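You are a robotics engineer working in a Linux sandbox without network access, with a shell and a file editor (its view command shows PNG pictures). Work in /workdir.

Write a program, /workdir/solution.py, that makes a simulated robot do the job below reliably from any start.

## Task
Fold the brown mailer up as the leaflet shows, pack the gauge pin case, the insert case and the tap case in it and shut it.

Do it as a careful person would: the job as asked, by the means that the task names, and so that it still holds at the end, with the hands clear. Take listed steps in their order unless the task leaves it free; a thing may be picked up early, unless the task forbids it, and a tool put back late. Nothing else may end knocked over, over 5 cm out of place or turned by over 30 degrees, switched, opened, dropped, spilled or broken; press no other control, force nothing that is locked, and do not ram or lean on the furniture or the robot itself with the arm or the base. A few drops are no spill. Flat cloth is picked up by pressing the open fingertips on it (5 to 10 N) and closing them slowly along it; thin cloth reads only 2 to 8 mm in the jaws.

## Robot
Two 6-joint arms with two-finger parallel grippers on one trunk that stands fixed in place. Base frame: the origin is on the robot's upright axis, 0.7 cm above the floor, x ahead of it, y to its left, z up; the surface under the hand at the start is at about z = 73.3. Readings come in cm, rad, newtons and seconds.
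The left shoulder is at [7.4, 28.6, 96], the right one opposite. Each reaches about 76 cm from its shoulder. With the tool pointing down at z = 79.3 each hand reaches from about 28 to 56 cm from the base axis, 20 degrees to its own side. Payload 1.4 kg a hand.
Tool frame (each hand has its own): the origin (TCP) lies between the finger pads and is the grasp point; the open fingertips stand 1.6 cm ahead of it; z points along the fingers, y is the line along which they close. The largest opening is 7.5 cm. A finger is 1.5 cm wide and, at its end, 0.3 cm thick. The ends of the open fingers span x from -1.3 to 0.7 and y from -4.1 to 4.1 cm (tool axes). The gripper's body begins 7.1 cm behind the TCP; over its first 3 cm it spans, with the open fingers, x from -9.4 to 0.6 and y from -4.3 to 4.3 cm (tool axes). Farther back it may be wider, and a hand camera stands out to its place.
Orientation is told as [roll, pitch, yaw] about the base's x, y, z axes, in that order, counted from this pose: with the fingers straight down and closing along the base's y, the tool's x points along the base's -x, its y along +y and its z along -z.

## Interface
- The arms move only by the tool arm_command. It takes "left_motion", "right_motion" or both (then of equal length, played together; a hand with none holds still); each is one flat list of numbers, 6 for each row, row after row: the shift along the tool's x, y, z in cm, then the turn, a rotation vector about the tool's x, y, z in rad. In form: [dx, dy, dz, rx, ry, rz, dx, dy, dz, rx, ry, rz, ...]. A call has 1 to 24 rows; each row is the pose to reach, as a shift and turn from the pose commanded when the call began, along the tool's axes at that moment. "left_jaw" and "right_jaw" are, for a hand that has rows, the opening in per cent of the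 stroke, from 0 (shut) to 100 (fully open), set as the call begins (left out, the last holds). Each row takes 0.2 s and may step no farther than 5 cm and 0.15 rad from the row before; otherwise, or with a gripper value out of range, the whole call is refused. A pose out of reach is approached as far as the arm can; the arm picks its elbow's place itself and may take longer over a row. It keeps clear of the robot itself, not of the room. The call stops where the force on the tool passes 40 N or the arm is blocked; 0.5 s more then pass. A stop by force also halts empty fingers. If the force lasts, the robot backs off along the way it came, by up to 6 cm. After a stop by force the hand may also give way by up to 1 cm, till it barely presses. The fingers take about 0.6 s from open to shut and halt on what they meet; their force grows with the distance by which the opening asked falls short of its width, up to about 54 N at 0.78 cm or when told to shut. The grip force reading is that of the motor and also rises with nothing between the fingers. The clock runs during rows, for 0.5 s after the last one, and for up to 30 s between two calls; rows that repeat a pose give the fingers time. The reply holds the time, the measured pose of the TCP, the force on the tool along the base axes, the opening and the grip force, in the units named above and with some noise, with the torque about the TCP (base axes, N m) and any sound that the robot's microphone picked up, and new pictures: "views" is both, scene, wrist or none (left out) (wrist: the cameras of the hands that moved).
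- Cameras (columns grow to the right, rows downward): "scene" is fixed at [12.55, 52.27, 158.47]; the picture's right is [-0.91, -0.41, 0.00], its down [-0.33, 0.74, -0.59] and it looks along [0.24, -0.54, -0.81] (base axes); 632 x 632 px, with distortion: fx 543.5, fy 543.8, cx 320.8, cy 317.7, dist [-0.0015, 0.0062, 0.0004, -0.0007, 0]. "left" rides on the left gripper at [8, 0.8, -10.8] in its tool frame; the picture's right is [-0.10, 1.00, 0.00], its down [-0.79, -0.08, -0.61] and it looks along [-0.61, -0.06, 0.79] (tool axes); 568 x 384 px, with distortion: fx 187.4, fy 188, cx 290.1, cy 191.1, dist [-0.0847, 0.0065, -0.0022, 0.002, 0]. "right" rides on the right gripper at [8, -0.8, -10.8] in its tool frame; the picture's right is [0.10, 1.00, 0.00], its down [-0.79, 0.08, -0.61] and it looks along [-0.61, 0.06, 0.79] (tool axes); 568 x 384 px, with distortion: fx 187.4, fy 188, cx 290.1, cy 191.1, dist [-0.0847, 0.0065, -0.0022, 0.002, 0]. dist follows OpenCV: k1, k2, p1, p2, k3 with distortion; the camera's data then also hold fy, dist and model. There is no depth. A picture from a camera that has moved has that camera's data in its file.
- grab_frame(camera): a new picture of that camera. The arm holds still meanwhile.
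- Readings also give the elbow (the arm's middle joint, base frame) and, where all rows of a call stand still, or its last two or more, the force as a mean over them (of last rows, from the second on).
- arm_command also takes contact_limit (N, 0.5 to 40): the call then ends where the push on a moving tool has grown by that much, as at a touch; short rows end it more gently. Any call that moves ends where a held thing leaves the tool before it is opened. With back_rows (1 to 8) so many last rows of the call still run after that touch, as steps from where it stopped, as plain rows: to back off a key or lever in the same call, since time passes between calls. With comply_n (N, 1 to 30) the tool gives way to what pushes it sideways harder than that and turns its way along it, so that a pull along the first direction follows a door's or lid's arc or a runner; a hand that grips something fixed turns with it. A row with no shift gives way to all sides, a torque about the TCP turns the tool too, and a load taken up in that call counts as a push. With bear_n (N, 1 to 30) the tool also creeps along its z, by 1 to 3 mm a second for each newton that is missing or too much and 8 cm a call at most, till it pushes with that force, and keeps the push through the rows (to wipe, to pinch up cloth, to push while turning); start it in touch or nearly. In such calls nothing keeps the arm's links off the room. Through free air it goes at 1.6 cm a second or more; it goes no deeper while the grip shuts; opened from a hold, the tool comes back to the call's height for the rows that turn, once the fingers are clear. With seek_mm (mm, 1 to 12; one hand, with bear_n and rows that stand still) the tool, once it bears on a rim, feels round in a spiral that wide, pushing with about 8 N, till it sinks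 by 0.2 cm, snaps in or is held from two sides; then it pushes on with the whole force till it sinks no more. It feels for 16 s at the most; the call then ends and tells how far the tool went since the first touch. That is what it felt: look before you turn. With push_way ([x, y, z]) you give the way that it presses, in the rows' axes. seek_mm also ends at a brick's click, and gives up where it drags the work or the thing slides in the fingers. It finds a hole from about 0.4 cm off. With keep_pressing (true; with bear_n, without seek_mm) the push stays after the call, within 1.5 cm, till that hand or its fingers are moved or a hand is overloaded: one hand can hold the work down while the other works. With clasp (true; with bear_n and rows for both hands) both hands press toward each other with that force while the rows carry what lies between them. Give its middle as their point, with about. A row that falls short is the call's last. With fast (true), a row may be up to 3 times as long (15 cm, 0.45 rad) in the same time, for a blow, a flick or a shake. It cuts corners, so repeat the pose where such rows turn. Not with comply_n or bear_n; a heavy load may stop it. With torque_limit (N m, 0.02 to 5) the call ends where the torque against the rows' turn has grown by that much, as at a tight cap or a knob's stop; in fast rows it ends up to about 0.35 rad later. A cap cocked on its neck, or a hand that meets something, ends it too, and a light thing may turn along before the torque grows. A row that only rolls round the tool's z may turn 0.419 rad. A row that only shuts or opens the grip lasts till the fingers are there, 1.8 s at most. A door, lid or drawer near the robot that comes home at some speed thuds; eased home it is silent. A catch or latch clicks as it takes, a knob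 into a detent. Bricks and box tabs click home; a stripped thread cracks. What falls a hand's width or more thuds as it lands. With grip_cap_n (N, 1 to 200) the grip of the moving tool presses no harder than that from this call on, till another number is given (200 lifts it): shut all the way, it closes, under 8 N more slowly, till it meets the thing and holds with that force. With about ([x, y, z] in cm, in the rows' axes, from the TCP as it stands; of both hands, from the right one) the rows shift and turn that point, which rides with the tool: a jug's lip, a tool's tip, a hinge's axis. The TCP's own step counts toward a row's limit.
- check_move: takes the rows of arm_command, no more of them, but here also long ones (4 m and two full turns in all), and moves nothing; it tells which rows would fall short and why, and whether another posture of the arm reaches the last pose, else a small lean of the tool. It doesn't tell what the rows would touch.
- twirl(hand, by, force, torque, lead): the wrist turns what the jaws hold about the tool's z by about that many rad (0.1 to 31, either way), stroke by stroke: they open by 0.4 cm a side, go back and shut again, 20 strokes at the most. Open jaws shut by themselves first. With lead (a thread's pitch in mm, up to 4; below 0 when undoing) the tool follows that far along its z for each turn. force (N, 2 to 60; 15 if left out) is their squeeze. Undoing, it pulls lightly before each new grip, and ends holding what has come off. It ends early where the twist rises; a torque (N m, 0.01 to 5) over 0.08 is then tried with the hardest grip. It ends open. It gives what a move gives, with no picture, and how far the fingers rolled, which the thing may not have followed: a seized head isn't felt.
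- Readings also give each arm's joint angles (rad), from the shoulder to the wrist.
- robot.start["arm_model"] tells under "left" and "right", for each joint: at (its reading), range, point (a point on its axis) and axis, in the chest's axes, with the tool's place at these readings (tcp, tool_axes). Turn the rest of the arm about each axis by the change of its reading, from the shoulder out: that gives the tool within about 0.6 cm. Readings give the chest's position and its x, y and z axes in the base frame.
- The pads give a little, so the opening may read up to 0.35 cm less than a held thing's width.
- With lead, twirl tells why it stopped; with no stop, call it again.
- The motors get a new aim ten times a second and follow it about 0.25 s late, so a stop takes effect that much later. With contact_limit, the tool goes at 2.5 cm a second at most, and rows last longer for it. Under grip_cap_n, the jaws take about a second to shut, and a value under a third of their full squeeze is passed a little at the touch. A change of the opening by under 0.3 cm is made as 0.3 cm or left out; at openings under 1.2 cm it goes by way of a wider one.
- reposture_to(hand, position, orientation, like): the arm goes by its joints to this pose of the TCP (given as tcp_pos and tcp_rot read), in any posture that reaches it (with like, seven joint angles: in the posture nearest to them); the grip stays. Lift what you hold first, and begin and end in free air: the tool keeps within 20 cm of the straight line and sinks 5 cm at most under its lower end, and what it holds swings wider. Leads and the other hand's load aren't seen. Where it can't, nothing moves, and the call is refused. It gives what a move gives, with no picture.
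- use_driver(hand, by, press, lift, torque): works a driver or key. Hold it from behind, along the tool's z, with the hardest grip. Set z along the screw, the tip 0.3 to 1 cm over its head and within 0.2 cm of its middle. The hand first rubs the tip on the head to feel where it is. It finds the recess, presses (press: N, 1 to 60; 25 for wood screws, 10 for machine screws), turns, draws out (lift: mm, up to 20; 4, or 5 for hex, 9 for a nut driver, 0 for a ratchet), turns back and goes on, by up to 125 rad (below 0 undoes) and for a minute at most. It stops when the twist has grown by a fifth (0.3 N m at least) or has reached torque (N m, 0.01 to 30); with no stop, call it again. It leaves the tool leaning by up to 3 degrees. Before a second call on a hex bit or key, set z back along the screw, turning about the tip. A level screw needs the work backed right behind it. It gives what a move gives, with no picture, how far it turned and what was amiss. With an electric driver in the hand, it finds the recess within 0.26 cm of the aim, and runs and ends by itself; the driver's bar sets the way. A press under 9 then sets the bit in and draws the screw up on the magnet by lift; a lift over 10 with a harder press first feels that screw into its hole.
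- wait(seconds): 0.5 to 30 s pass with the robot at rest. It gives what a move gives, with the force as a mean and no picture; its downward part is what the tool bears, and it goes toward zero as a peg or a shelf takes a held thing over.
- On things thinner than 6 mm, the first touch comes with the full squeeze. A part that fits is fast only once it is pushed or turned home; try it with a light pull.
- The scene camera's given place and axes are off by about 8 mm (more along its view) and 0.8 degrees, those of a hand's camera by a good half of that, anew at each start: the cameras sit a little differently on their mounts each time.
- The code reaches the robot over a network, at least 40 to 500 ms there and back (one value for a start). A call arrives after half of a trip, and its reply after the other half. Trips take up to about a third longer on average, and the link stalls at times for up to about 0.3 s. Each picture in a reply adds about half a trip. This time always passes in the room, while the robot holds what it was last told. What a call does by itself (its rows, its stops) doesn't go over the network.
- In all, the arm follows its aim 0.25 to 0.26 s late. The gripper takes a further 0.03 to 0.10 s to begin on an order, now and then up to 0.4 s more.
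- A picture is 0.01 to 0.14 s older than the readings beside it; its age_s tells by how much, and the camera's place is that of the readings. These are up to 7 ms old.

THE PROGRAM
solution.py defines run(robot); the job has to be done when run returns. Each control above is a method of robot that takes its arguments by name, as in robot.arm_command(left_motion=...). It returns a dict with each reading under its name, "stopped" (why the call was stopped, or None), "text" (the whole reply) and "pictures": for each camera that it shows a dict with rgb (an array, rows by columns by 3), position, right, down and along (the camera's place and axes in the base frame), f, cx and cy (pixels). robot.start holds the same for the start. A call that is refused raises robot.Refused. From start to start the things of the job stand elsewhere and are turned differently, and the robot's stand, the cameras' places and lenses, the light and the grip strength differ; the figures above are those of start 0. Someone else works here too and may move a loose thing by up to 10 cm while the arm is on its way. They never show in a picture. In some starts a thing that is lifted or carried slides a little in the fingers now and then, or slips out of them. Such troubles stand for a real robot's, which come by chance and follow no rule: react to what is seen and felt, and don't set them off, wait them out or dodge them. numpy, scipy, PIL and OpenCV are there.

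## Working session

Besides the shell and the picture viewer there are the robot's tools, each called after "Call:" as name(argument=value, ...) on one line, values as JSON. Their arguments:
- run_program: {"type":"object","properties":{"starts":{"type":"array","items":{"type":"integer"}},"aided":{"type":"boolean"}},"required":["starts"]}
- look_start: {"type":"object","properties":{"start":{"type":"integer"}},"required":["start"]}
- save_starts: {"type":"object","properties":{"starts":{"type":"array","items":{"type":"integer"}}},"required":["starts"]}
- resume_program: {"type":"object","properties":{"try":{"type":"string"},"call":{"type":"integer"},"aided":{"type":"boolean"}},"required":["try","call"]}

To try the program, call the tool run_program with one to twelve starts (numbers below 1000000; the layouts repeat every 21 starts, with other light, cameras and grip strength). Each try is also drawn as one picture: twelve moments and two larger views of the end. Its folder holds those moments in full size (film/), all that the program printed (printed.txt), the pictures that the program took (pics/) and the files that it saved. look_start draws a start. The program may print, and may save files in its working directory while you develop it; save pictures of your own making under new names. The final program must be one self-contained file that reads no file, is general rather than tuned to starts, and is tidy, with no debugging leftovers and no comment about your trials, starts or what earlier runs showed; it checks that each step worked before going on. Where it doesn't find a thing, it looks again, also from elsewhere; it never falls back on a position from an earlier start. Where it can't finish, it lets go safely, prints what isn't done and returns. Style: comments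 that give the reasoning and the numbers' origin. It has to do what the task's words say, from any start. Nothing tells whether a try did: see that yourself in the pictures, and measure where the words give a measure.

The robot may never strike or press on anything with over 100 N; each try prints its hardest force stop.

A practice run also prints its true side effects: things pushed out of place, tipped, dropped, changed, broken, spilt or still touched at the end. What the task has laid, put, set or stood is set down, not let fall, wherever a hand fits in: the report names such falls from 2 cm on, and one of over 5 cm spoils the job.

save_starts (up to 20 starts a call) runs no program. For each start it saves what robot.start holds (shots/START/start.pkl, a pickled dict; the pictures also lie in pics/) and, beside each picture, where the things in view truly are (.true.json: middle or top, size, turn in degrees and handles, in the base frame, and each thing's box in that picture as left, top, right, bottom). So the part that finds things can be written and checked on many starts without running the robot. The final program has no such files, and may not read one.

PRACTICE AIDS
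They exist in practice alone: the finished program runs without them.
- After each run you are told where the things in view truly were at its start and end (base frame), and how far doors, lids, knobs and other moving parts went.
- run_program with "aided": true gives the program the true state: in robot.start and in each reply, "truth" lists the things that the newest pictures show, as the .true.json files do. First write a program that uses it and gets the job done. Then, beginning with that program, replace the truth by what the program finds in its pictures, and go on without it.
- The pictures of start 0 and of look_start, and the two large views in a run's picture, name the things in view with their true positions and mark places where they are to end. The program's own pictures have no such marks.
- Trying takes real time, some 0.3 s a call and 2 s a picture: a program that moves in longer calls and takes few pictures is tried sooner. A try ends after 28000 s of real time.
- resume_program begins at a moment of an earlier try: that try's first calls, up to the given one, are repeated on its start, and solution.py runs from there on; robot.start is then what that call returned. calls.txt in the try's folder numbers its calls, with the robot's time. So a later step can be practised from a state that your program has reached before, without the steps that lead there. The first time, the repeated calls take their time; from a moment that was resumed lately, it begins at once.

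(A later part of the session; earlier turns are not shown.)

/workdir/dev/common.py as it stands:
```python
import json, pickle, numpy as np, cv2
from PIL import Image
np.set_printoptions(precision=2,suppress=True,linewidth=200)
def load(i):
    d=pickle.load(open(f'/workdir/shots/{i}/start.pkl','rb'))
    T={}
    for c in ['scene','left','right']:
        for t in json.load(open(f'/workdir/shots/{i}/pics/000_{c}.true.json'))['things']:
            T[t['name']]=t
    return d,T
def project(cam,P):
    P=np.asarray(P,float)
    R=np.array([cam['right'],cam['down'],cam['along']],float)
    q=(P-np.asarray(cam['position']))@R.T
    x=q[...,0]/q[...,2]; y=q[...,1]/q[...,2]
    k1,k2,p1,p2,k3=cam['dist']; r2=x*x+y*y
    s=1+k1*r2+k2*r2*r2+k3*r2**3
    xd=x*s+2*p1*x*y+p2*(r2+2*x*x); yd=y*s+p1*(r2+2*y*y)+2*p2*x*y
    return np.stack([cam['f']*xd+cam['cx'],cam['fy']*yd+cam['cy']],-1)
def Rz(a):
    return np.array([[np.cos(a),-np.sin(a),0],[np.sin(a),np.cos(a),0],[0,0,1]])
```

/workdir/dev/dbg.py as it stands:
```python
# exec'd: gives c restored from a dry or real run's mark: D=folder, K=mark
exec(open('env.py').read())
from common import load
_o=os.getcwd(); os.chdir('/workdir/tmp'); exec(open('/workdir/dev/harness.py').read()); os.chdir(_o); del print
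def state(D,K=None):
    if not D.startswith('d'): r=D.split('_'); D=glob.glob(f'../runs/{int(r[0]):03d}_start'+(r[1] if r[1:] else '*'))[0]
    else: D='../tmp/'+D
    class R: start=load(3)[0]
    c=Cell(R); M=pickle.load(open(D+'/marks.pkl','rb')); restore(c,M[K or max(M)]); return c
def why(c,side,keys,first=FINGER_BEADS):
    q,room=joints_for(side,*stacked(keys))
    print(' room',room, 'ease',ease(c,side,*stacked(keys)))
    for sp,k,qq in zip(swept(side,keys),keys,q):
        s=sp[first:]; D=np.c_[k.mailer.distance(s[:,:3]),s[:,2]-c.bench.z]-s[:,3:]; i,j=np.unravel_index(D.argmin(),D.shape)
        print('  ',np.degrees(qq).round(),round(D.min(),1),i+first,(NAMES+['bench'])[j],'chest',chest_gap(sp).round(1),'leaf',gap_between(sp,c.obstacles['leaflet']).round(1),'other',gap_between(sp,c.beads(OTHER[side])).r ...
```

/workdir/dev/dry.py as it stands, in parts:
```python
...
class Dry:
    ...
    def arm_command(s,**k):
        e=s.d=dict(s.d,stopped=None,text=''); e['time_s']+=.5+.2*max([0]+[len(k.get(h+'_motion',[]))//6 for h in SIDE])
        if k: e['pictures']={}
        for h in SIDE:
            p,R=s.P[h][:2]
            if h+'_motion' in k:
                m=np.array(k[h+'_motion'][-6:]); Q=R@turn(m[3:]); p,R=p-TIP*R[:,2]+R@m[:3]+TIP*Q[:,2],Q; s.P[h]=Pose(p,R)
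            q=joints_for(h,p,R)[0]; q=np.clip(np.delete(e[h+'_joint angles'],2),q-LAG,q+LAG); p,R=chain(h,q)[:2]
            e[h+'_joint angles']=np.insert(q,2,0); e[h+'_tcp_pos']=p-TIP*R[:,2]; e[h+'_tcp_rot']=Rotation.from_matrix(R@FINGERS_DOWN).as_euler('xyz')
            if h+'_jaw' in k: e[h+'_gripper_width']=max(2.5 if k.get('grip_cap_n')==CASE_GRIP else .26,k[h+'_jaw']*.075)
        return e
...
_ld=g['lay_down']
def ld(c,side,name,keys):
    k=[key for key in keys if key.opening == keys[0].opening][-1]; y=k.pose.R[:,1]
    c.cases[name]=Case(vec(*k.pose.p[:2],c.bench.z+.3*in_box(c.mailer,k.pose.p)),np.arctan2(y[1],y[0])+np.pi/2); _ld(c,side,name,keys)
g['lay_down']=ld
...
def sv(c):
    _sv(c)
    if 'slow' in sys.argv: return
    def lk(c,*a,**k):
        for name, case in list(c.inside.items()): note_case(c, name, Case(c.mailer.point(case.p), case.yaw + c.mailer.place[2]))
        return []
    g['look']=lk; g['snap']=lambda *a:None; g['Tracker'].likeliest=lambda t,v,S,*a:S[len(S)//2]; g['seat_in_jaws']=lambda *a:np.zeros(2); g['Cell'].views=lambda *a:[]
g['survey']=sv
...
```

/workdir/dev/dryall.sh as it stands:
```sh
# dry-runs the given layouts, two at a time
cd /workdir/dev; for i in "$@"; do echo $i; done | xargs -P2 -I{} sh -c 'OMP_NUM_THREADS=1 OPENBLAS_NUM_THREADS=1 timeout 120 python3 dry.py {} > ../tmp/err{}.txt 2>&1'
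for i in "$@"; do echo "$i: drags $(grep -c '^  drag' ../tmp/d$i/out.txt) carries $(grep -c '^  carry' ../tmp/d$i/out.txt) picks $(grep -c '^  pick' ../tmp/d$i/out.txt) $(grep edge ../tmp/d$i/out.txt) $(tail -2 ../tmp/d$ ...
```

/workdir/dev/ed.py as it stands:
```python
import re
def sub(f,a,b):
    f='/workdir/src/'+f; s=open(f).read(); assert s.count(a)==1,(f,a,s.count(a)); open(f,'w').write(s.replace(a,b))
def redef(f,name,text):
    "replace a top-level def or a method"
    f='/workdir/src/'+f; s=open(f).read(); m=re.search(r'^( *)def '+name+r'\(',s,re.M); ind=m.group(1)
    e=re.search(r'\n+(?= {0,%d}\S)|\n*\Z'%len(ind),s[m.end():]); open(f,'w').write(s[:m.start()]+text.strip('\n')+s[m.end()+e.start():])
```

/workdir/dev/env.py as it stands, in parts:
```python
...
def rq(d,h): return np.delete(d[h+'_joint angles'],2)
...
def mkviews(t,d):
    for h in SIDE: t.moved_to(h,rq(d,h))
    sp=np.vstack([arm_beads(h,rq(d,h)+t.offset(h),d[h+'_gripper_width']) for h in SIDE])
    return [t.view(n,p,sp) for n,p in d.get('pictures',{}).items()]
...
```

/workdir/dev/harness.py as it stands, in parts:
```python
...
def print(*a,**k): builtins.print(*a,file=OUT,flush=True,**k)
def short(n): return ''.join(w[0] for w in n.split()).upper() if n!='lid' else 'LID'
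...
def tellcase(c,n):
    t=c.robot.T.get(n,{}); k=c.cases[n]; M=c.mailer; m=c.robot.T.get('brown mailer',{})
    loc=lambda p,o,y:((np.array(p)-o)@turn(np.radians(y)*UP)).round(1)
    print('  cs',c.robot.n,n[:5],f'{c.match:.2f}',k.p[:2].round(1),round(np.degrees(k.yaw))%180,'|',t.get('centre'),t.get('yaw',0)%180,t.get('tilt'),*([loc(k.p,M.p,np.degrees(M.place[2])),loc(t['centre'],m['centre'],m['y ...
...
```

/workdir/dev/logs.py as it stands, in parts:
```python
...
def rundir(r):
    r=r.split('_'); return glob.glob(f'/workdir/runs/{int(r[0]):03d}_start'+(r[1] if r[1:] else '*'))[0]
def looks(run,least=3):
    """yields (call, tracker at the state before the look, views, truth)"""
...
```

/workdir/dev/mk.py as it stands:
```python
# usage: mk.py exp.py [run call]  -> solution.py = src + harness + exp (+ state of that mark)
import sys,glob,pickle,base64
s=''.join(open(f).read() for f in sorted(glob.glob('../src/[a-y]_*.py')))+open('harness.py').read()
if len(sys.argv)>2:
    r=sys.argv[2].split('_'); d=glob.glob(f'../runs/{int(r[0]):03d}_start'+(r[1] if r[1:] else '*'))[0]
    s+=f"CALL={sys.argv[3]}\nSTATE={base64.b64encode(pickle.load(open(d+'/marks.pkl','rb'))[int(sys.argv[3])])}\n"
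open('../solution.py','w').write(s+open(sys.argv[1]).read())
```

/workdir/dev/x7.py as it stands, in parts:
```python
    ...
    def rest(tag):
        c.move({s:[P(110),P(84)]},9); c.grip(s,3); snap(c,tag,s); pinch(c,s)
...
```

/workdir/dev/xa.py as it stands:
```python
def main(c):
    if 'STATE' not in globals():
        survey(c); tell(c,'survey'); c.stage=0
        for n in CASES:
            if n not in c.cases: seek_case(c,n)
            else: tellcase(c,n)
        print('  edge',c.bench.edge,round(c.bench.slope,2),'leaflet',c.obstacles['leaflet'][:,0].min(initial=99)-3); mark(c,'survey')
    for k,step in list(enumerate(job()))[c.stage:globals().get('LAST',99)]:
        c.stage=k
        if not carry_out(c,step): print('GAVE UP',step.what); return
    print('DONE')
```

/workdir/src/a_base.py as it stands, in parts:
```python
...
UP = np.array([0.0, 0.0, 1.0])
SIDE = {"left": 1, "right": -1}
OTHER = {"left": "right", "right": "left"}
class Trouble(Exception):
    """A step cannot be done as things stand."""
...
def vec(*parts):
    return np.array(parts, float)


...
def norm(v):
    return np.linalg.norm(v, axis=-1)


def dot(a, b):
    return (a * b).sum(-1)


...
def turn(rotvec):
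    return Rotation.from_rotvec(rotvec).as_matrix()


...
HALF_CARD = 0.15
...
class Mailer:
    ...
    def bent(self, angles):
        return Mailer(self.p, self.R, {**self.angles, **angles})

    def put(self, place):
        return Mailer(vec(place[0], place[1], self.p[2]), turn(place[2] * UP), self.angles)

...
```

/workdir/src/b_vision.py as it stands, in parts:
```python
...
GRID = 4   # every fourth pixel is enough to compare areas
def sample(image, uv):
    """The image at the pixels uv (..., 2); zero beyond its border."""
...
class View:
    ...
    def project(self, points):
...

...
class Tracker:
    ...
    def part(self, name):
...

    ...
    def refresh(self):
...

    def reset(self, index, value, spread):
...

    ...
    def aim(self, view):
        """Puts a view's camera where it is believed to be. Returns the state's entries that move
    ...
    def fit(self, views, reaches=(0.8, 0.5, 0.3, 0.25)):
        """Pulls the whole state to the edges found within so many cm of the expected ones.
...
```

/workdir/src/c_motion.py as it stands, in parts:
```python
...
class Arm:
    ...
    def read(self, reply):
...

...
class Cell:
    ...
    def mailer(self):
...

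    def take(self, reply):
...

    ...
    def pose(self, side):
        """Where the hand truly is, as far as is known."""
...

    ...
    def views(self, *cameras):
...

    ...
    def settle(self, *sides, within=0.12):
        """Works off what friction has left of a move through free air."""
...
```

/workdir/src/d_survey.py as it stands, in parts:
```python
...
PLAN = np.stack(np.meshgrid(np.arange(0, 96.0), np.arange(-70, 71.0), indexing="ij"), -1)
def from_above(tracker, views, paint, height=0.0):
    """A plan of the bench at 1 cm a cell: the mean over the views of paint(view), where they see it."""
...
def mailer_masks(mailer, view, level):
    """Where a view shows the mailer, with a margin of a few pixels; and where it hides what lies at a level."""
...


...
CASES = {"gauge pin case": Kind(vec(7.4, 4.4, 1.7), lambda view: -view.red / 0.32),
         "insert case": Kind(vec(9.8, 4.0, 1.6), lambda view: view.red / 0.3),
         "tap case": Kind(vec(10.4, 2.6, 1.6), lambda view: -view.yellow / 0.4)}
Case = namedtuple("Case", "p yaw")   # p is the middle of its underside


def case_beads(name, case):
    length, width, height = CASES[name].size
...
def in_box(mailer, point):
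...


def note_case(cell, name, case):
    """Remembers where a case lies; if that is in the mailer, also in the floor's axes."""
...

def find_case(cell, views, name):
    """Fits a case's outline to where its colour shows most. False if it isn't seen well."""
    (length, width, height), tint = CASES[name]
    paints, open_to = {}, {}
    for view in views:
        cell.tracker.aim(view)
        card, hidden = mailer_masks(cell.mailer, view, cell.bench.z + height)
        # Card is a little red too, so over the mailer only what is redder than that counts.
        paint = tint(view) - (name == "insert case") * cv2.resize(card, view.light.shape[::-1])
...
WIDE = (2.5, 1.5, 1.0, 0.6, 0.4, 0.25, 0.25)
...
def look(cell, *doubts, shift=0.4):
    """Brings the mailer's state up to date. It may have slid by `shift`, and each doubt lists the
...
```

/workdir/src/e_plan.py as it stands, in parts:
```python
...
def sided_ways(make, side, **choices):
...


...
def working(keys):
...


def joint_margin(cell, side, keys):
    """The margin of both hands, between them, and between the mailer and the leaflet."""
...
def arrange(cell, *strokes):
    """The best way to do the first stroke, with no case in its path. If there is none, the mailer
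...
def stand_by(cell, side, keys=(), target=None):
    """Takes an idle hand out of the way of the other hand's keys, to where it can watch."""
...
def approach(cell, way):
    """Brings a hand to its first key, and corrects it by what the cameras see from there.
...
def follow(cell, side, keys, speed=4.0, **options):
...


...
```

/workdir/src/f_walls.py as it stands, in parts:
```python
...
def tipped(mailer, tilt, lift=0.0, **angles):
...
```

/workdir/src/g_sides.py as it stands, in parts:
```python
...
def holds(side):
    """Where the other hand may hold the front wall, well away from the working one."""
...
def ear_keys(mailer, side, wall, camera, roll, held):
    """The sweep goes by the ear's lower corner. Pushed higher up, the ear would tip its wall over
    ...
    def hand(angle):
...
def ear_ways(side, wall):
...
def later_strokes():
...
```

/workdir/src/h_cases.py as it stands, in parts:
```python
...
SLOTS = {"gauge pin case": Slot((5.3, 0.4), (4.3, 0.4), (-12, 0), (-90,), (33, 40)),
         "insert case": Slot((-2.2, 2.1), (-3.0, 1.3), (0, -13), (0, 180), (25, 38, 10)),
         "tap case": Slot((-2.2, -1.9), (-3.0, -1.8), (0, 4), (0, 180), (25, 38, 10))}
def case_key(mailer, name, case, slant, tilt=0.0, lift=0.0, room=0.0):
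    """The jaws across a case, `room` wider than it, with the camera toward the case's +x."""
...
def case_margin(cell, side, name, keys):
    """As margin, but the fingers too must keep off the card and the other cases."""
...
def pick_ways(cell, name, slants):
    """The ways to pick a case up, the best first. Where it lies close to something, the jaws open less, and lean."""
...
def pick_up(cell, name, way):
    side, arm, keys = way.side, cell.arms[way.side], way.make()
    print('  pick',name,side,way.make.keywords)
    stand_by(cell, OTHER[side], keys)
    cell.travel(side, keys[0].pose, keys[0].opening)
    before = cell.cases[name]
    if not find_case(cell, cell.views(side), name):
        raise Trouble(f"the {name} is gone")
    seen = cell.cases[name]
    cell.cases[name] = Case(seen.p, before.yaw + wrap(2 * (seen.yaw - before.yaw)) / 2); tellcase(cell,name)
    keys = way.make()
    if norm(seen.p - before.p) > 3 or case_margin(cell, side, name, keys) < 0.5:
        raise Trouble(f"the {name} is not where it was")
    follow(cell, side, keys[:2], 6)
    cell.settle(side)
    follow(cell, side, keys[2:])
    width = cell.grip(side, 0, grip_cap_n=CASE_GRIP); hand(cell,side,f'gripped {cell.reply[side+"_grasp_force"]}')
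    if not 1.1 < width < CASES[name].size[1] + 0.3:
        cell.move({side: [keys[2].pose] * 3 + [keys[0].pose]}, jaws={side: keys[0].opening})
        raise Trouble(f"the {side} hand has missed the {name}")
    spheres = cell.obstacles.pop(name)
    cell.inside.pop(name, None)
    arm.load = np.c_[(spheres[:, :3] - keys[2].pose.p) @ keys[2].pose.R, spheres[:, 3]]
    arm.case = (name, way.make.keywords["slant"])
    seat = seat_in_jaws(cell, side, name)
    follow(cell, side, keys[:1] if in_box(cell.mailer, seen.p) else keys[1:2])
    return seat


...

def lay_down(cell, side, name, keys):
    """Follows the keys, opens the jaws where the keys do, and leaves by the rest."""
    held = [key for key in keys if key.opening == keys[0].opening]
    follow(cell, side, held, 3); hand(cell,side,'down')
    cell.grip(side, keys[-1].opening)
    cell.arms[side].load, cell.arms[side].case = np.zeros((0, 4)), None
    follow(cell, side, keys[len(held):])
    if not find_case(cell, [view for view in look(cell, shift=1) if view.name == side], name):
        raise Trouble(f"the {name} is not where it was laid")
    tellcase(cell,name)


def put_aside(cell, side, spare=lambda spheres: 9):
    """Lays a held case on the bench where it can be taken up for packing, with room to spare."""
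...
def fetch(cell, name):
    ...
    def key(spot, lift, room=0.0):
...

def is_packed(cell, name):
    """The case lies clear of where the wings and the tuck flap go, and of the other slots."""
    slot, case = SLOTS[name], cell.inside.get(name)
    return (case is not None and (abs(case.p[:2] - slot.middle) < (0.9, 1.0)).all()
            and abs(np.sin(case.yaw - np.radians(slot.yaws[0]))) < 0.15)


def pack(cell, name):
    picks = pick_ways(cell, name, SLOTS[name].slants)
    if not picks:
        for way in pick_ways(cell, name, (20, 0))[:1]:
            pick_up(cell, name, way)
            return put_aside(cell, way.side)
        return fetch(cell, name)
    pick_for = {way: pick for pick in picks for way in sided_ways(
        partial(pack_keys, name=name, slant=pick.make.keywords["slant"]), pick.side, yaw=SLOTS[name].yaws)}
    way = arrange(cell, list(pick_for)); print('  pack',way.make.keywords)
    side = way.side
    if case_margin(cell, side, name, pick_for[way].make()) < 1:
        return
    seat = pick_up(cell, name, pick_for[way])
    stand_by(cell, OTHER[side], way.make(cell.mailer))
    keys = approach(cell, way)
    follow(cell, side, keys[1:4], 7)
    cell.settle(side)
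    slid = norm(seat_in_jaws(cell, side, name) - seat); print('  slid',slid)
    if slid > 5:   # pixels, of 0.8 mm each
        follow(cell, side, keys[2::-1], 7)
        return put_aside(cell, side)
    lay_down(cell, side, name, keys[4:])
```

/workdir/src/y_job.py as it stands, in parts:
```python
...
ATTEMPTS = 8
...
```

View /workdir/tmp/a.png

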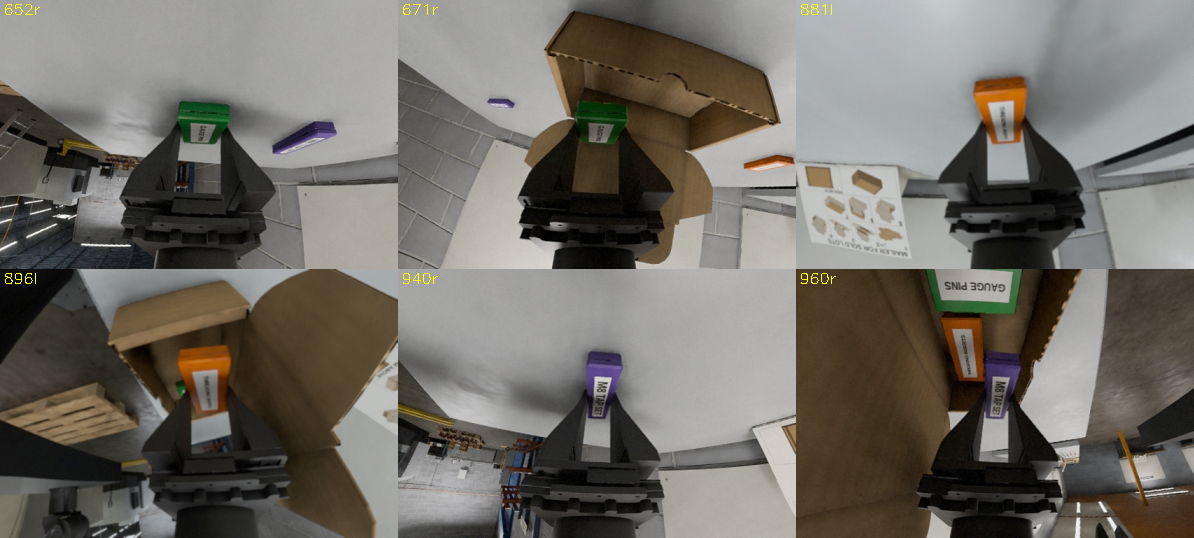

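```bash
cd /workdir/dev; cat > t2.py <<'EOF'
exec(open('ed.py').read())
redef('d_survey.py','find_case','''
def sighting(cell, view, name, level):
    """What a view shows of a case whose top is at the given level."""
    cell.tracker.aim(view)
    card, hidden = mailer_masks(cell.mailer, view, level)
    tints = {other: kind.tint(view) for other, kind in CASES.items()}
    # Card is a little red too, so over the mailer only what is redder than that counts.
    tints["insert case"] -= cv2.resize(card, view.light.shape[::-1])
    paints = {other: np.float32(np.clip(tint, 0, 1) * (view.light > 2.6)) for other, tint in tints.items()}
    paint = paints.pop(name)
    rims = cv2.findContours(np.uint8(paint > 0.5), cv2.RETR_EXTERNAL, cv2.CHAIN_APPROX_SIMPLE)[0]
    label = cv2.erode(cv2.fillPoly(0 * paint, rims, 0.9), np.ones((3, 3))) * (abs(view.red) < 0.15)
    return Sighting(view, np.maximum(paint, label), view.clear * (1 - hidden), np.maximum(*paints.values()))


def fit_case(name, sightings, middle, spread, place):
    """Searches two shifts and a turn for the best fit of a case's outline; place() makes origins and
    axes of them. Returns the three, and how much of the outline was found."""
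    length, width, height = CASES[name].size
    ticks = [(vec(t * length, s * width / 2, 0), vec(0, s, 0)) for t in np.linspace(-0.45, 0.45, 10) for s in (-1, 1)]
    ticks += [(vec(s * length / 2, t * width, 0), vec(s, 0, 0)) for t in np.linspace(-0.3, 0.3, 5) for s in (-1, 1)]
    rng = np.random.default_rng(0)
    tries = middle + rng.uniform(-1, 1, (2500, 3)) * spread
    for gap in (1.0, 0.6, 0.4, 0.25):
        origin, R = place(tries)
        point, outward = (np.array(part) @ R.transpose(0, 2, 1) for part in zip(*ticks))
        point, up = point + origin[:, None], R[:, None, :, 2]
        score, weight = 0.0, 8.0
        for view, paint, open_to, others in sightings:
            # The outline runs along the foot of the sides that face the camera, else along their top.
            # Another case can hide only the foot.
            facing = dot(outward, view.p - point)[..., None] > 0
            edge = point + height * up * ~facing
            inner, outer = view.project(edge + 0.2 * (facing * up - outward)), view.project(edge + gap * outward)
            seen = sample(view.clear, inner / GRID) * sample(open_to, outer / GRID) * (1 - facing[..., 0] * sample(others, outer))
            score += (seen * (sample(paint, inner) - sample(paint, outer))).sum(-1)
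            weight += seen.sum(-1)
        order = np.argsort(-score)[:12]
        best, match = tries[order], (score / weight)[order[0]]
        tries = np.r_[best, np.repeat(best, 30, 0) + rng.normal(0, gap / 3, (360, 3)) * [1, 1, 0.2]]
    return best[0], match


def find_case(cell, views, name):
    """Looks for a case where its colour shows most. False if it isn't seen well."""
    height = CASES[name].size[2]
    sightings = {view: sighting(cell, view, name, cell.bench.z + height) for view in views}
    plan = from_above(cell.tracker, views, lambda view: cv2.blur(sightings[view].paint ** 2, (5, 5)), height / 2)
    near = PLAN.reshape(-1, 2)[cv2.GaussianBlur(plan * cell.free, (0, 0), 2.5).argmax()]
    level = cell.bench.z + 2 * HALF_CARD * in_box(cell.mailer, vec(*near, cell.bench.z))
    (x, y, yaw), match = fit_case(name, sightings.values(), vec(*near, 0), (4, 4, np.pi / 2),
                                  lambda tries: (tries * [1, 1, 0] + level * UP, turn(tries[:, 2:] * UP)))
    cell.match = match
    if match > 0.2:
        note_case(cell, name, Case(vec(x, y, level), yaw))
    return match > 0.2
''')
sub('d_survey.py','''# p is the middle of its underside
''','''# p is the middle of its underside
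# How much each pixel looks like the case or its label, is open to view, and looks like another case.
Sighting = namedtuple("Sighting", "view paint open_to others")
''')
redef('h_cases.py','seat_in_jaws','''
def seat_in_jaws(cell, side):
    """How far the held case has slid toward the camera and upward, and how far (rad) it has tipped."""
    (name, slant), (p, R) = cell.arms[side].case, cell.pose(side)[:2]
    grip = case_key(None, name, Case(np.zeros(3), 0), slant).pose
    R = R @ grip.R.T

    def place(tries):
        tipped_axes = R @ turn(tries[:, 2:] * [0, 1, 0])
        return p - tipped_axes @ grip.p + tries[:, :2] @ R[:, ::2].T, tipped_axes

    seat, match = fit_case(name, [sighting(cell, cell.views(side)[0], name, p[2])], np.zeros(3), (2.5, 1, 0.4), place)
    cell.match = match
    return seat
''')
EOF
python3 t2.py; cat > seat.py <<'EOF'
exec(open('dbg.py').read())
for run in sys.argv[1:]:
    r=run.split('_'); d=glob.glob(f'../runs/{int(r[0]):03d}_start'+r[1])[0]; L=pickle.load(open(d+'/log.pkl','rb')); M=pickle.load(open(d+'/marks.pkl','rb')); c=state(run,min(M)); T={}
    for e in L:
        for x in e.get('truth') or []: T[x['name']]=dict(x,n=e.get('n',0))
        if 'x' not in e: continue
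        h=list(e['pictures'])[0]
        if h=='scene' or not 2<e[h+'_gripper_width']<4.6 or e[h+'_grasp_force']<10: continue
        t=c.tracker; t.x,t.P=e['x'].copy(),e['P'].copy(); t.refresh(); t.posture={k:rq(e,k) for k in SIDE}; c.take(e); P=c.pose(h)
        n=min(CASES,key=lambda n:norm(P.p-T[n]['centre']) if n in T else 99)
        if norm(P.p-T[n]['centre'])>5: continue
        V=mkviews(t,dict(e,pictures={k:dict(p,rgb=cv2.imdecode(p['rgb'],1)[...,::-1].copy()) for k,p in e['pictures'].items()})); c.views=lambda *a:V
        s=np.degrees(np.arctan2(-P.R[2,0],-P.R[2,2])); c.arms[h].case=(n,s); t0=time.time(); seat=seat_in_jaws(c,h)
        print(run,e['n'],h[0],n[:5],round(s),(seat*[1,1,57.3]).round(1),round(c.match,2),'tilt',T[n].get('tilt'),end=' | ' )
    print()
EOF
python3 seat.py 49_11 49_5 | sed 's/49_[0-9]* //g; s/  */ /g'
```

```text
222 l inser 20 [-0.3 0.1 0.9] 0.56 tilt 0 | 652 r gauge 33 [ 2.1 -1.4 -10.9] 0.27 tilt 0 | 659 r gauge 32 [ 0.8 -0.8 15.9] 0.28 tilt 13 | 671 r gauge 33 [ 2.4 -2. -35.1] 0.2 tilt 13 | 692 r gauge 33 [ 0.5 -0.7 17.2] 0.27 tilt 0 | 699 r gauge 32 [ 2.4 -1.3 -10.4] 0.25 tilt 13 | 710 r gauge 33 [ 2.3 -1.7 -26.4] 0.25 tilt 14 | 730 l gauge 40 [ 0.2 -0.5 5.9] 0.0 tilt 0 | 736 l gauge 41 [-1.4 -0.1 24.9] 0.23 tilt 2 | 747 l gauge 40 [-1.8 -0.2 23.9] 0.31 tilt 2 | 783 l gauge 41 [ 2.8 -1. 13.4] 0.01 tilt 0 | 790 l gauge 40 [ 1.9 -1.3 -3.4] 0.23 tilt 12 | 814 l gauge 33 [ 3.2 -1. -10.2] 0.24 tilt 0 | 818 l gauge 33 [ 0.1 -0.7 12.7] 0.26 tilt 12 | 829 l gauge 33 [ 2. -1.4 -12.6] 0.29 tilt 12 | 846 r gauge 40 [ 1.2 -1.9 19. ] 0.01 tilt 0 | 852 r gauge 39 [-2.4 -1.3 9.8] 0.23 tilt 2 | 862 r gauge 40 [ 0.4 -0.8 15.8] 0.22 tilt 1 | 881 l inser 25 [ 0.5 -0.3 0.8] 0.59 tilt 0 | 887 l inser 24 [ 0.5 -0.2 0.3] 0.57 tilt 13 | 896 l inser 25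 [ 0.5 -0.3 1. ] 0.59 tilt 13 | 940 r tap c 25 [-0.5 -0.7 3.4] 0.56 tilt 0 | 948 r tap c 25 [ 2.6 -1. -33.6] 0.39 tilt 3 | 960 r tap c 25 [-0.6 -0.8 2.6] 0.54 tilt 4 | 
30 l inser 20 [-0.2 0. -0.3] 0.55 tilt 0 | 50 r tap c 20 [-0.3 -0.5 2.2] 0.47 tilt 0 | 676 r gauge 33 [ 2.6 -1.6 -35.7] 0.2 tilt 0 | 684 r gauge 32 [ 1.7 -1.7 -13. ] 0.24 tilt 12 | 694 r gauge 33 [ 2.3 -1.4 -17.2] 0.31 tilt 12 | 715 r gauge 34 [ 2.1 -1.6 -12.6] 0.24 tilt 0 | 722 r gauge 32 [ 2.2 -1.5 -15. ] 0.23 tilt 12 | 734 r gauge 33 [ 2.1 -1.5 -14.5] 0.24 tilt 12 | 753 r gauge 33 [ 2.2 -1.2 -8.5] 0.25 tilt 0 | 759 r gauge 32 [ 2.3 -2. -33.5] 0.18 tilt 12 | 769 r gauge 33 [ 2. -1.6 -32.1] 0.27 tilt 12 | 791 r gauge 33 [ 2.7 -1.2 -11.3] 0.25 tilt 0 | 799 r gauge 33 [-2.1 -1.1 9.2] 0.33 tilt 12 | 808 r gauge 33 [ 2.1 -1.4 -12.3] 0.26 tilt 12 | 829 r gauge 34 [ 1.2 -0.7 16. ] 0.27 tilt 0 | 837 r gauge 32 [ 2.5 -1.6 -11.7] 0.25 tilt 12 | 848 r gauge 33 [ 2.7 -1.2 -30.2] 0.21 tilt 12 | 883 l inser 26 [-0. -0.2 0.6] 0.53 tilt 0 | 887 l inser 25 [ 1.9 -1.1 -29.8] 0.39 tilt 13 | 894 l inser 25 [-0.7 -0.6 1.4] 0.52 tilt 13 | 932 r tap c 39 [ 2.3 -1.5 -28.6] 0.26 tilt 0 | 937 r tap c 37 [-1.6 0.7 29.6] 0.3 tilt 4 | 947 r tap c 38 [-1.8 -1. 4.1] 0.35 tilt 4 | 
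```

```bash
cd /workdir/dev; cat > t2.py <<'EOF'
exec(open('ed.py').read())
redef('h_cases.py','seat_in_jaws','''
def seat_in_jaws(cell, side):
    """How far the held case sits toward the camera from where it should. That camera sees it nearly
    end on, so the width of its near end tells its distance."""
    (name, slant), (p, R), view = cell.arms[side].case, cell.pose(side)[:2], cell.views(side)[0]
    length, width, height = CASES[name].size
    grip = case_key(None, name, Case(np.zeros(3), 0), slant).pose
    paint = cv2.morphologyEx(np.uint8(sighting(cell, view, name, p[2]).paint > 0.5), cv2.MORPH_OPEN, np.ones((5, 5)))
    count, labels, stats, middles = cv2.connectedComponentsWithStats(paint)
    blobs = [k for k in range(1, count) if stats[k, cv2.CC_STAT_AREA] > 500 and norm(middles[k] - view.project(p)) < 50]
    if not blobs or cell.arms[side].opening < 1.1:
        raise Trouble(f"the {name} has slipped out")
    rays = view.rays(np.float32(np.argwhere(labels == blobs[0])[:, ::-1])) @ R
    distance = width / np.ptp(rays[:, 1] / norm(rays[:, ::2]))
    camera = grip.p + grip.R @ R.T @ (view.p - p)
    return camera[0] - length / 2 - np.sqrt(max(distance ** 2 - (camera[2] - height) ** 2, 0))
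''')
EOF
python3 t2.py; sed -i 's/(seat\*\[1,1,57.3\]).round(1),round(c.match,2),.tilt.,T\[n\].get(.tilt.)/round(seat,2)/' seat.py; sed -i 's/t0=time.time(); seat=seat_in_jaws(c,h)/\n        try: seat=seat_in_jaws(c,h)\n        except Trouble: seat=99/' seat.py;  python3 seat.py 49_11 49_5 49_0 | sed 's/49_[0-9]* //g; s/  */ /g'; grep -h ' cs .*\] \[' ../runs/049_start{11,5}/out.txt | sed -E 's/ +/ /g; s/(cs [0-9]+ [a-z]+).*\|.*\] [0-9.]+ [0-9]+ /\1 /'
```

```text
222 l inser 20 0.41 | 652 r gauge 33 -0.15 | 659 r gauge 32 -0.61 | 671 r gauge 33 -0.58 | 692 r gauge 33 -0.55 | 699 r gauge 32 -0.6 | 710 r gauge 33 -0.59 | 730 l gauge 40 99 | 736 l gauge 41 -0.88 | 747 l gauge 40 -0.7 | 783 l gauge 41 99 | 790 l gauge 40 0.22 | 814 l gauge 33 -0.43 | 818 l gauge 33 -0.59 | 829 l gauge 33 -0.46 | 846 r gauge 40 99 | 852 r gauge 39 -0.55 | 862 r gauge 40 -0.46 | 881 l inser 25 1.1 | 887 l inser 24 0.27 | 896 l inser 25 0.34 | 940 r tap c 25 -0.31 | 948 r tap c 25 -0.43 | 960 r tap c 25 -0.11 | 
30 l inser 20 0.56 | 50 r tap c 20 -0.02 | 676 r gauge 33 -0.21 | 684 r gauge 32 -0.66 | 694 r gauge 33 -0.83 | 715 r gauge 34 -0.06 | 722 r gauge 32 -0.22 | 734 r gauge 33 -0.16 | 753 r gauge 33 -0.48 | 759 r gauge 32 -0.42 | 769 r gauge 33 -2.64 | 791 r gauge 33 -0.02 | 799 r gauge 33 -0.21 | 808 r gauge 33 -0.31 | 829 r gauge 34 -0.49 | 837 r gauge 32 -0.51 | 848 r gauge 33 -0.66 | 883 l inser 26 0.84 | 887 l inser 25 -0.2 | 894 l inser 25 -0.2 | 932 r tap c 39 -0.31 | 937 r tap c 37 -0.76 | 947 r tap c 38 -0.13 | 
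299 r gauge 0 -0.06 | 610 r gauge 33 -0.34 | 617 r gauge 33 -0.73 | 627 r gauge 33 -0.54 | 646 r gauge 33 -0.14 | 651 r gauge 32 -0.36 | 661 r gauge 33 -0.32 | 677 r gauge 33 -0.3 | 682 r gauge 32 -0.51 | 689 r gauge 33 -0.47 | 708 r gauge 33 -0.13 | 713 r gauge 32 -0.34 | 720 r gauge 33 -0.49 | 736 r gauge 34 0.2 | 741 r gauge 33 0.02 | 746 r gauge 33 -0.1 | 761 r gauge 34 0.04 | 766 r gauge 33 -0.13 | 774 r gauge 33 -0.13 | 791 r gauge 33 -0.1 | 796 r gauge 32 -0.29 | 805 r gauge 33 -0.3 | 823 r gauge 33 0.03 | 829 r gauge 32 -0.12 | 836 r gauge 33 -0.13 | 
 cs 716 gauge [4.8 2.7 0.2] [4.9 0.3 1. ]
 cs 724 gauge [4.8 0.3 0.2] [4.9 0.3 1. ]
 cs 753 gauge [5. 4.3 0.2] [5. 1.4 1. ]
 cs 775 gauge [8.5 1.3 0.2] [5. 1.5 1. ]
 cs 835 gauge [5.6 2.1 0.2] [5.5 0.5 1. ]
 cs 841 gauge [5.3 0.2 0.2] [5.5 0.5 1. ]
 cs 868 gauge [5.2 0.1 0.2] [5.2 0.4 1. ]
 cs 902 inser [-2.3 1.6 0.2] [-2.3 1.9 0.9]
 cs 966 tap [-2.9 -2. 0.2] [-2.1 -2.1 0.9]
 cs 854 gauge [4.9 0.2 0.1] [4.7 0.6 1. ]
 cs 900 inser [-2.2 1.7 0.2] [-2. 1.8 1. ]
 cs 953 tap [-3.8 -2. 0.1] [-2.5 -2.1 1. ]
```

```bash
cd /workdir/dev; cat > inb.py <<'EOF'
exec(open('dbg.py').read()); exec(open('logs.py').read())
for run in sys.argv[1:]:
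    M=pickle.load(open(rundir(run)+'/marks.pkl','rb')); c=state(run,min(M))
    for k,t,V,T in looks(run):
        m=T['brown mailer']; c.tracker=t
        if T['lid']['now']>20 or T['left lid wing']['now']>40: continue
        out=[]
        for n in CASES:
            if n not in T: continue
            loc=(np.array(T[n]['centre'])-m['centre'])@turn(np.radians(m['yaw'])*UP)
            if abs(loc[0])>9 or abs(loc[1])>5 or loc[2]>2: continue
            if not out: t.reset(t.AT['place'],t.part('place'),vec(1,1,.08)); t.fit(V,WIDE[1:])
            s=n[0]
            for W in (V,V[:1],V[1:2],V[2:]):
                c.inside={}
                s+=' (%.1f %.1f %.2f)'%(*((c.cases[n].p-c.mailer.p)@c.mailer.R-loc)[:2],c.match) if find_case(c,W,n) else ' -'
            out.append(s)
        if out: print(run,k,' | '.join(out))
EOF
python3 inb.py 49_11 49_5 | sed 's/0\./\./g'
```

```text
49_11 714 g (.1 .1 .51) (.7 .1 .46) (-.1 2.6 .62) (-.0 -.0 .36)
49_11 751 g (.0 .2 .61) (.0 1.8 .57) (-.0 .4 .21) (-5.1 -.3 .39)
49_11 769 g (9.4 .3 .44) (11.8 -.2 .35) (9.4 .3 .51) (9.4 -1.1 .54)
49_11 833 g (.1 2.4 .63) (.1 2.2 .64) - -
49_11 866 g (.1 .0 .57) (.7 .0 .55) (-.0 .2 .58) (-4.6 .4 .34)
49_11 887 g (.0 .0 .50) - (.0 .2 .41) (1.0 1.0 .24)
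49_11 900 g (-.3 -.1 .44) (.8 -.2 .47) (-.2 .9 .44) (1.1 1.2 .22) | i (.3 .1 .59) (.2 .0 .68) (-1.6 .1 .45) -
49_11 914 g (-.1 .0 .46) - (-.1 -.0 .43) (-.3 -.0 .49) | i (.2 .2 .61) (.3 .1 .71) (-1.6 .2 .52) -
49_11 926 g (-.0 .1 .26) (2.1 3.4 .32) (-.1 .1 .26) - | i (.3 .1 .56) (.3 .1 .73) (.0 -.1 .27) -
49_11 947 g - (4.6 1.5 .23) - - | i (.1 -1.2 .35) (.1 -1.2 .36) (18.2 -3.5 .46) -
49_11 964 g (-.2 -.0 .73) (4.8 3.4 .22) (-.3 -.0 .71) (-.3 -.0 .39) | i (-1.0 .1 .64) (.3 -3.1 .27) (-1.0 .1 .67) (.4 -.5 .25) | t (-.4 .1 .65) - (-.4 .2 .70) (-1.2 2.1 .34)
49_11 971 g (-.1 -.0 .55) (2.0 3.3 .31) (-.1 -.1 .50) (1.3 -1.7 .35) | i (.5 .1 .51) (.5 .1 .66) (-1.6 1.5 .35) - | t (-.2 .0 .65) (-.4 .1 .64) (-.3 .1 .53) (-.9 -2.6 .37)
49_11 985 g (-.0 .0 .36) (2.2 2.5 .33) - (-.1 1.0 .36) | i (.2 .2 .52) (.3 .1 .60) (-3.7 .1 .34) (.6 3.2 .25) | t (-.5 .1 .58) (1.3 .1 .60) (-.2 .2 .30) -
49_11 992 g (-.3 -.1 .31) (3.3 -.3 .38) - (-.1 1.6 .35) | i (1.2 -.0 .35) (.4 .3 .31) (-3.8 .3 .42) (1.0 3.3 .24) | t (.4 -.1 .34) (3.3 -3.8 .27) (-.3 -.0 .25) -Traceback (most recent call last):
  File "/workdir/dev/inb.py", line 6, in <module>
    if T['lid']['now']>20 or T['left lid wing']['now']>40: continue
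                             ~^^^^^^^^^^^^^^^^^
KeyError: 'left lid wing'
```

```bash
cd /workdir/dev; cat > t2.py <<'EOF'
exec(open('ed.py').read())
sub('h_cases.py','''    seat = seat_in_jaws(cell, side, name)
    follow(cell, side, keys[:1] if in_box(cell.mailer, seen.p) else keys[1:2])
    return seat
''','''    follow(cell, side, keys[:1] if boxed else keys[1:2])
''')
sub('h_cases.py','''    before = cell.cases[name]
    if not find_case(cell, cell.views(side), name):''','''    before, boxed = cell.cases[name], name in cell.inside
    if not find_case(cell, cell.views() if boxed else cell.views(side), name):''')
redef('h_cases.py','lay_down','''
def lay_down(cell, side, keys):
    """Follows the keys, opens the jaws where the keys do, and leaves by the rest."""
    held = [key for key in keys if key.opening == keys[0].opening]
    follow(cell, side, held, 3); hand(cell,side,'down')
    cell.grip(side, keys[-1].opening)
    cell.arms[side].load, cell.arms[side].case = np.zeros((0, 4)), None
    follow(cell, side, keys[len(held):])


def must_see(cell, views, name):
    if not find_case(cell, views, name):
        raise Trouble(f"the {name} is not to be seen")
    tellcase(cell,name)
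''')
sub('h_cases.py','''    if not find_case(cell, cell.views() if boxed else cell.views(side), name):
        raise Trouble(f"the {name} is gone")
''','''    must_see(cell, cell.views() if boxed else cell.views(side), name)
''')
sub('h_cases.py','''/ 2); tellcase(cell,name)''','/ 2)')
sub('h_cases.py','''            lay_down(cell, side, name, keys)
            return
''','''            lay_down(cell, side, keys)
            return must_see(cell, cell.views(side), name)
''')
redef('h_cases.py','is_packed','''
def is_packed(cell, name):
    """The case lies in its slot, clear of the others and of where the wings and the tuck flap go.
    Elsewhere in the mailer it stays only if it cannot be put right."""
    slot, case = SLOTS[name], cell.inside.get(name)
    if case is None:
        return False
    neat = (abs(case.p[:2] - slot.middle) < 1.2).all() and abs(np.sin(case.yaw - np.radians(slot.yaws[0]))) < 0.2
    return neat or cell.failures > ATTEMPTS / 2 or not pick_ways(cell, name, slot.slants)


def picks_for_packing(cell, name):
    """Where there are none, the case is first laid or drawn to a better place."""
    for attempt in range(5):
        picks = pick_ways(cell, name, SLOTS[name].slants)
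        if picks:
            return picks
        steep = pick_ways(cell, name, (20, 0))
        if steep:
            pick_up(cell, name, steep[0])
            put_aside(cell, steep[0].side)
        else:
            fetch(cell, name)
    raise Trouble(f"the {name} cannot be gripped")
''')
redef('h_cases.py','pack','''
def pack(cell, name):
    pick_for = {way: pick for pick in picks_for_packing(cell, name) for way in sided_ways(
        partial(pack_keys, name=name, slant=pick.make.keywords["slant"]), pick.side, yaw=SLOTS[name].yaws)}
    way = arrange(cell, list(pick_for)); print('  pack',way.make.keywords)
    side = way.side
    if case_margin(cell, side, name, pick_for[way].make()) < 1:
        raise Trouble(f"the way to the {name} is no longer free")
    pick_up(cell, name, pick_for[way])
    stand_by(cell, OTHER[side], way.make(cell.mailer))
    keys = approach(cell, way)
    slid = seat_in_jaws(cell, side); print('  slid',slid)
    if abs(slid) > 1.5:   # more than the slots allow for
        return put_aside(cell, side)
    follow(cell, side, keys[1:4], 7)
    cell.settle(side)
    lay_down(cell, side, keys[4:])
    stand_by(cell, side)
    must_see(cell, look(cell, shift=1), name)
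''')
s=open('dry.py').read()
s=s.replace('def ld(c,side,name,keys):\n','def ld(c,side,keys):\n    name=c.arms[side].case[0]\n').replace('_ld(c,side,name,keys)','_ld(c,side,keys)').replace("lambda *a:np.zeros(2)","lambda *a:0"); open('dry.py','w').write(s)
EOF
python3 t2.py; python3 mk.py xa.py; sh dryall.sh 7 9 4 2
```

```text
7: drags 1 carries 0 picks 0   edge 17.5 -0.06 leaflet 65.0 GAVE UP pry the front wall up == MARK 107 end t 170.49999999999994 cpu 7 
9: drags 0 carries 0 picks 0   edge 18.5 0.09 leaflet 56.0 GAVE UP pry the front wall up == MARK 111 end t 193.9 cpu 6 
4: drags 1 carries 0 picks 1   edge 17.0 0.06 leaflet 59.0 GAVE UP pry the front wall up == MARK 122 end t 226.0 cpu 9 
2: drags 0 carries 0 picks 0   edge 20.5 -0.03 leaflet 72.0 GAVE UP pry the front wall up == MARK 115 end t 182.49999999999986 cpu 6 
```

```bash
cd /workdir/dev; sed -i "s/max(2.5 if k.get('grip_cap_n')==CASE_GRIP else .26,/max({CASE_GRIP:2.5,16:5.5}.get(k.get('grip_cap_n'),.26),/" dry.py; sh dryall.sh 7 9 4 2 13 6 10 14
```

```text
7: drags 1 carries 2 picks 1   edge 17.5 -0.06 leaflet 65.0   >> 139 0.00 [46.  12.  74.1] -100 | None None FW=87/nan? BW=87/nan? RFE=-12/nan? RBE=-12/nan? LFE=86/nan? LBE=-12/nan? == MARK 139 fold the left front ear t 232.09999999999997 cpu 119 
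9: drags 1 carries 1 picks 1   edge 18.5 0.09 leaflet 56.0   >> 110 0.00 [49.9  0.2 75.1] -160 | None None FW=90/nan? BW=90/nan? RFE=-12/nan? RBE=-12/nan? LFE=-12/nan? LBE=-12/nan? == MARK 110 fold the back wall t 190.09999999999997 cpu 15 
4: drags 1 carries 1 picks 2   edge 17.0 0.06 leaflet 59.0   >> 138 0.00 [42.8 -1.6 74.5] -140 | None None FW=90/nan? BW=90/nan? RFE=-12/nan? RBE=-12/nan? LFE=-12/nan? LBE=-12/nan? == MARK 138 fold the back wall t 241.50000000000006 cpu 14 
2: drags 0 carries 1 picks 2   edge 20.5 -0.03 leaflet 72.0   >> 110 0.00 [42.8  2.4 74.5] -140 | None None FW=90/nan? BW=90/nan? RFE=-12/nan? RBE=-12/nan? LFE=-12/nan? LBE=-12/nan? == MARK 110 fold the back wall t 184.69999999999996 cpu 21 
13: drags 1 carries 1 picks 1   edge 16.5 -0.03 leaflet 63.0   >> 111 0.00 [43.   7.6 73.5] -130 | None None FW=90/nan? BW=90/nan? RFE=-12/nan? RBE=-12/nan? LFE=-12/nan? LBE=-12/nan? == MARK 111 fold the back wall t 203.0 cpu 25 
6: drags 1 carries 1 picks 0   edge 17.0 -0.03 leaflet 64.0   >> 102 0.00 [44.8  5.6 74.7] -40 | None None FW=90/nan? BW=90/nan? RFE=-12/nan? RBE=-12/nan? LFE=-12/nan? LBE=-12/nan? == MARK 102 fold the back wall t 173.90000000000006 cpu 13 
10: drags 1 carries 1 picks 0   edge 19.5 0.06 leaflet 66.0   >> 100 0.00 [44.8  5.6 74. ] -40 | None None FW=90/nan? BW=90/nan? RFE=-12/nan? RBE=-12/nan? LFE=-12/nan? LBE=-12/nan? == MARK 100 fold the back wall t 168.10000000000002 cpu 11 
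14: drags 1 carries 1 picks 0   edge 31.5 0.12 leaflet 81.0   >> 121 0.00 [48.  -4.  74.9] -110 | None None FW=87/nan? BW=87/nan? RFE=-12/nan? RBE=-12/nan? LFE=86/nan? LBE=-12/nan? == MARK 121 fold the left front ear t 214.70000000000002 cpu 89 
```

```bash
cd /workdir/dev; cat > t.py <<'EOF'
exec(open('dbg.py').read())
c=state('d14'); c.failures=0
m=c.mailer.put([48,0,-np.pi/2]).bent({'left front ear':-12})
for wall in ('front','back'):
    print(wall,[round(float(joint_margin(c,w.side,w.make(m))),1) for w in ear_ways('left',wall)])
for cam in (1,-1): why(c,'left',working(ear_keys(m,'left','back',cam,0,holds('left')[0])))
EOF
python3 t.py
```

```text
front [2.2, 2.2, 0.9, 3.0, 3.0, 0.9, 2.5, 3.0, 0.9, 1.8, 3.0, 0.9]
back [2.1, 2.1, 0.9, 1.1, 1.1, 0.9, 1.9, 1.9, 0.9, 1.0, 1.0, 0.9]
 room [0.21 0.23 0.44 0.4  0.36 0.31 0.28 0.28 0.28 0.4  0.53] ease 2.074477631386962
   [-0. 72. 46. 62. 53. 90.] 4.9 37 bench chest 8.0 leaf 20.5 other 35.4
   [ 2. 74. 48. 57. 53. 92.] 2.5 37 bench chest 7.7 leaf 19.1 other 34.9
   [ 2. 65. 67. 47. 52. 93.] 2.6 37 bench chest 9.2 leaf 21.5 other 32.9
   [ 4. 61. 74. 41. 51. 95.] 2.7 37 bench chest 9.8 leaf 22.4 other 31.2
   [ 5. 60. 77. 38. 47. 97.] 2.6 37 bench chest 10.0 leaf 22.2 other 29.9
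   [  7.  61.  77.  35.  44. 100.] 2.5 37 bench chest 9.9 leaf 21.5 other 28.9
   [  8.  62.  74.  35.  45. 102.] 2.5 37 bench chest 9.7 leaf 20.8 other 28.4
   [  9.  61.  77.  34.  45. 102.] 2.5 37 bench chest 9.9 leaf 21.3 other 28.1
   [  8.  62.  74.  35.  45. 102.] 2.5 37 bench chest 9.7 leaf 20.8 other 28.4
   [ 4. 62. 73. 41. 47. 95.] 2.6 37 bench chest 9.7 leaf 22.2 other 31.4
   [-2. 60. 71. 51. 47. 88.] 5.5 37 bench chest 10.1 leaf 24.8 other 33.9
 room [0.19 0.21 0.52 0.67 0.72 0.7  0.64 0.7  0.64 0.66 0.63] ease 1.926749898511524
   [  7.  67.  45.  63.  53. -81.] 6.9 54 bench chest 8.9 leaf 18.4 other 33.4
   [  9.  69.  47.  58.  54. -78.] 4.5 54 bench chest 8.6 leaf 17.3 other 32.2
   [ 10.  59.  66.  48.  53. -77.] 4.6 54 bench chest 10.2 leaf 20.3 other 32.2
   [ 12.  55.  73.  43.  52. -75.] 4.6 54 bench chest 10.8 leaf 21.7 other 30.5
   [ 13.  54.  75.  39.  48. -72.] 4.3 54 bench chest 11.0 leaf 22.2 other 28.8
   [ 15.  54.  74.  37.  46. -70.] 4.1 54 bench chest 10.9 leaf 22.1 other 27.5
   [ 16.  55.  71.  38.  46. -68.] 4.0 34 left outer wall chest 10.7 leaf 21.7 other 27.1
   [ 16.  54.  74.  36.  46. -68.] 4.0 34 left outer wall chest 10.9 leaf 22.2 other 27.0
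   [ 16.  55.  71.  38.  46. -68.] 4.0 34 left outer wall chest 10.7 leaf 21.7 other 27.1
   [ 11.  55.  73.  42.  48. -75.] 4.3 54 bench chest 10.8 leaf 21.6 other 30.2
   [  6.  52.  71.  52.  47. -82.] 7.2 54 bench chest 11.3 leaf 23.1 other 31.9
```

```bash
cd /workdir/dev; cat > t.py <<'EOF'
exec(open('dbg.py').read())
c=state('d6'); c.failures=0; print(c.obstacles['leaflet'].shape,{short(k):round(v) for k,v in c.mailer.angles.items() if abs(v)>2})
for pl in ([46,0,-np.pi/2],[48,0,-np.pi/2]):
  m=c.mailer.put(pl)
  for o in later_strokes():
    t=time.time(); print([round(float(joint_margin(c,w.side,w.make(m))),1) for w in o],round(time.time()-t,2))
EOF
python3 t.py
```

```text
(198, 4) {'FW': 90, 'BW': 88, 'LID': 90, 'TF': 90, 'RFE': 86, 'RBE': 86, 'ROW': 90, 'RWT': 78, 'RIW': 101, 'RLW': 94, 'LFE': 86, 'LBE': 86, 'LOW': 90, 'LWT': 78, 'LIW': 101, 'LLW': 94}
[2.1, 2.1, 0.7, 3.0, 3.0, 0.7, 2.5, 3.0, 0.7, 1.8, 3.0, 0.7] 0.3
[0.1, 0.1, 0.1, -0.8, -0.8, -0.8, 2.3, 2.3, 0.7, 1.2, 1.2, 0.7] 0.27
[-1.0, 3.0, -1.5, -0.3, 2.8, -2.5] 0.13
[2.1, 2.1, 0.7, 3.0, 3.0, 0.7, 2.5, 3.0, 0.7, 1.8, 3.0, 0.7] 0.3
[2.7, 2.7, 0.7, 3.0, 3.0, 0.7, 3.0, 3.0, 0.7, 3.0, 3.0, 0.7] 0.3
[-1.0, 3.0, -1.5, -0.3, 2.8, -2.5] 0.14
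[2.2, 2.2, 0.9, 3.0, 3.0, 0.9, 2.5, 3.0, 0.9, 1.8, 3.0, 0.9] 0.3
[-1.8, -1.8, -1.8, -2.7, -2.7, -2.7, 0.3, 0.3, 0.3, -0.8, -0.8, -0.8] 0.17
[-0.8, 3.0, -1.4, 0.0, 3.0, -2.4] 0.14
[2.2, 2.2, 0.9, 3.0, 3.0, 0.9, 2.5, 3.0, 0.9, 1.8, 3.0, 0.9] 0.3
[2.1, 2.1, 0.9, 1.1, 1.1, 0.9, 2.0, 2.0, 0.9, 1.0, 1.0, 0.9] 0.31
[-0.8, 3.0, -1.4, 0.0, 3.0, -2.4] 0.14
```

```bash
cd /workdir/dev; (cat xa.py; echo LAST=3) > xb.py; python3 mk.py xb.py; sh dryall.sh 6 >/dev/null; python3 t.py | head -7
```

```text
(198, 4) {'FW': 90, 'BW': 90, 'RFE': -12, 'RBE': -12, 'LFE': -12, 'LBE': -12}
[2.1, 2.1, 0.7, 3.0, 3.0, 0.7, 2.5, 3.0, 0.7, 1.8, 3.0, 0.7] 0.33
[0.6, 0.6, 0.6, -0.4, -0.4, -0.4, -3.8, -3.8, -3.8, -4.2, -4.2, -4.2] 0.18
[-1.0, 3.0, -1.5, -0.3, 2.8, -2.5] 0.19
[2.1, 2.1, 0.7, 3.0, 3.0, 0.7, 2.5, 3.0, 0.7, 1.8, 3.0, 0.7] 0.32
[0.6, 0.6, 0.6, -0.4, -0.4, -0.4, -3.8, -3.8, -3.8, -4.2, -4.2, -4.2] 0.18
[-1.0, 3.0, -1.5, -0.3, 2.8, -2.5] 0.19
```

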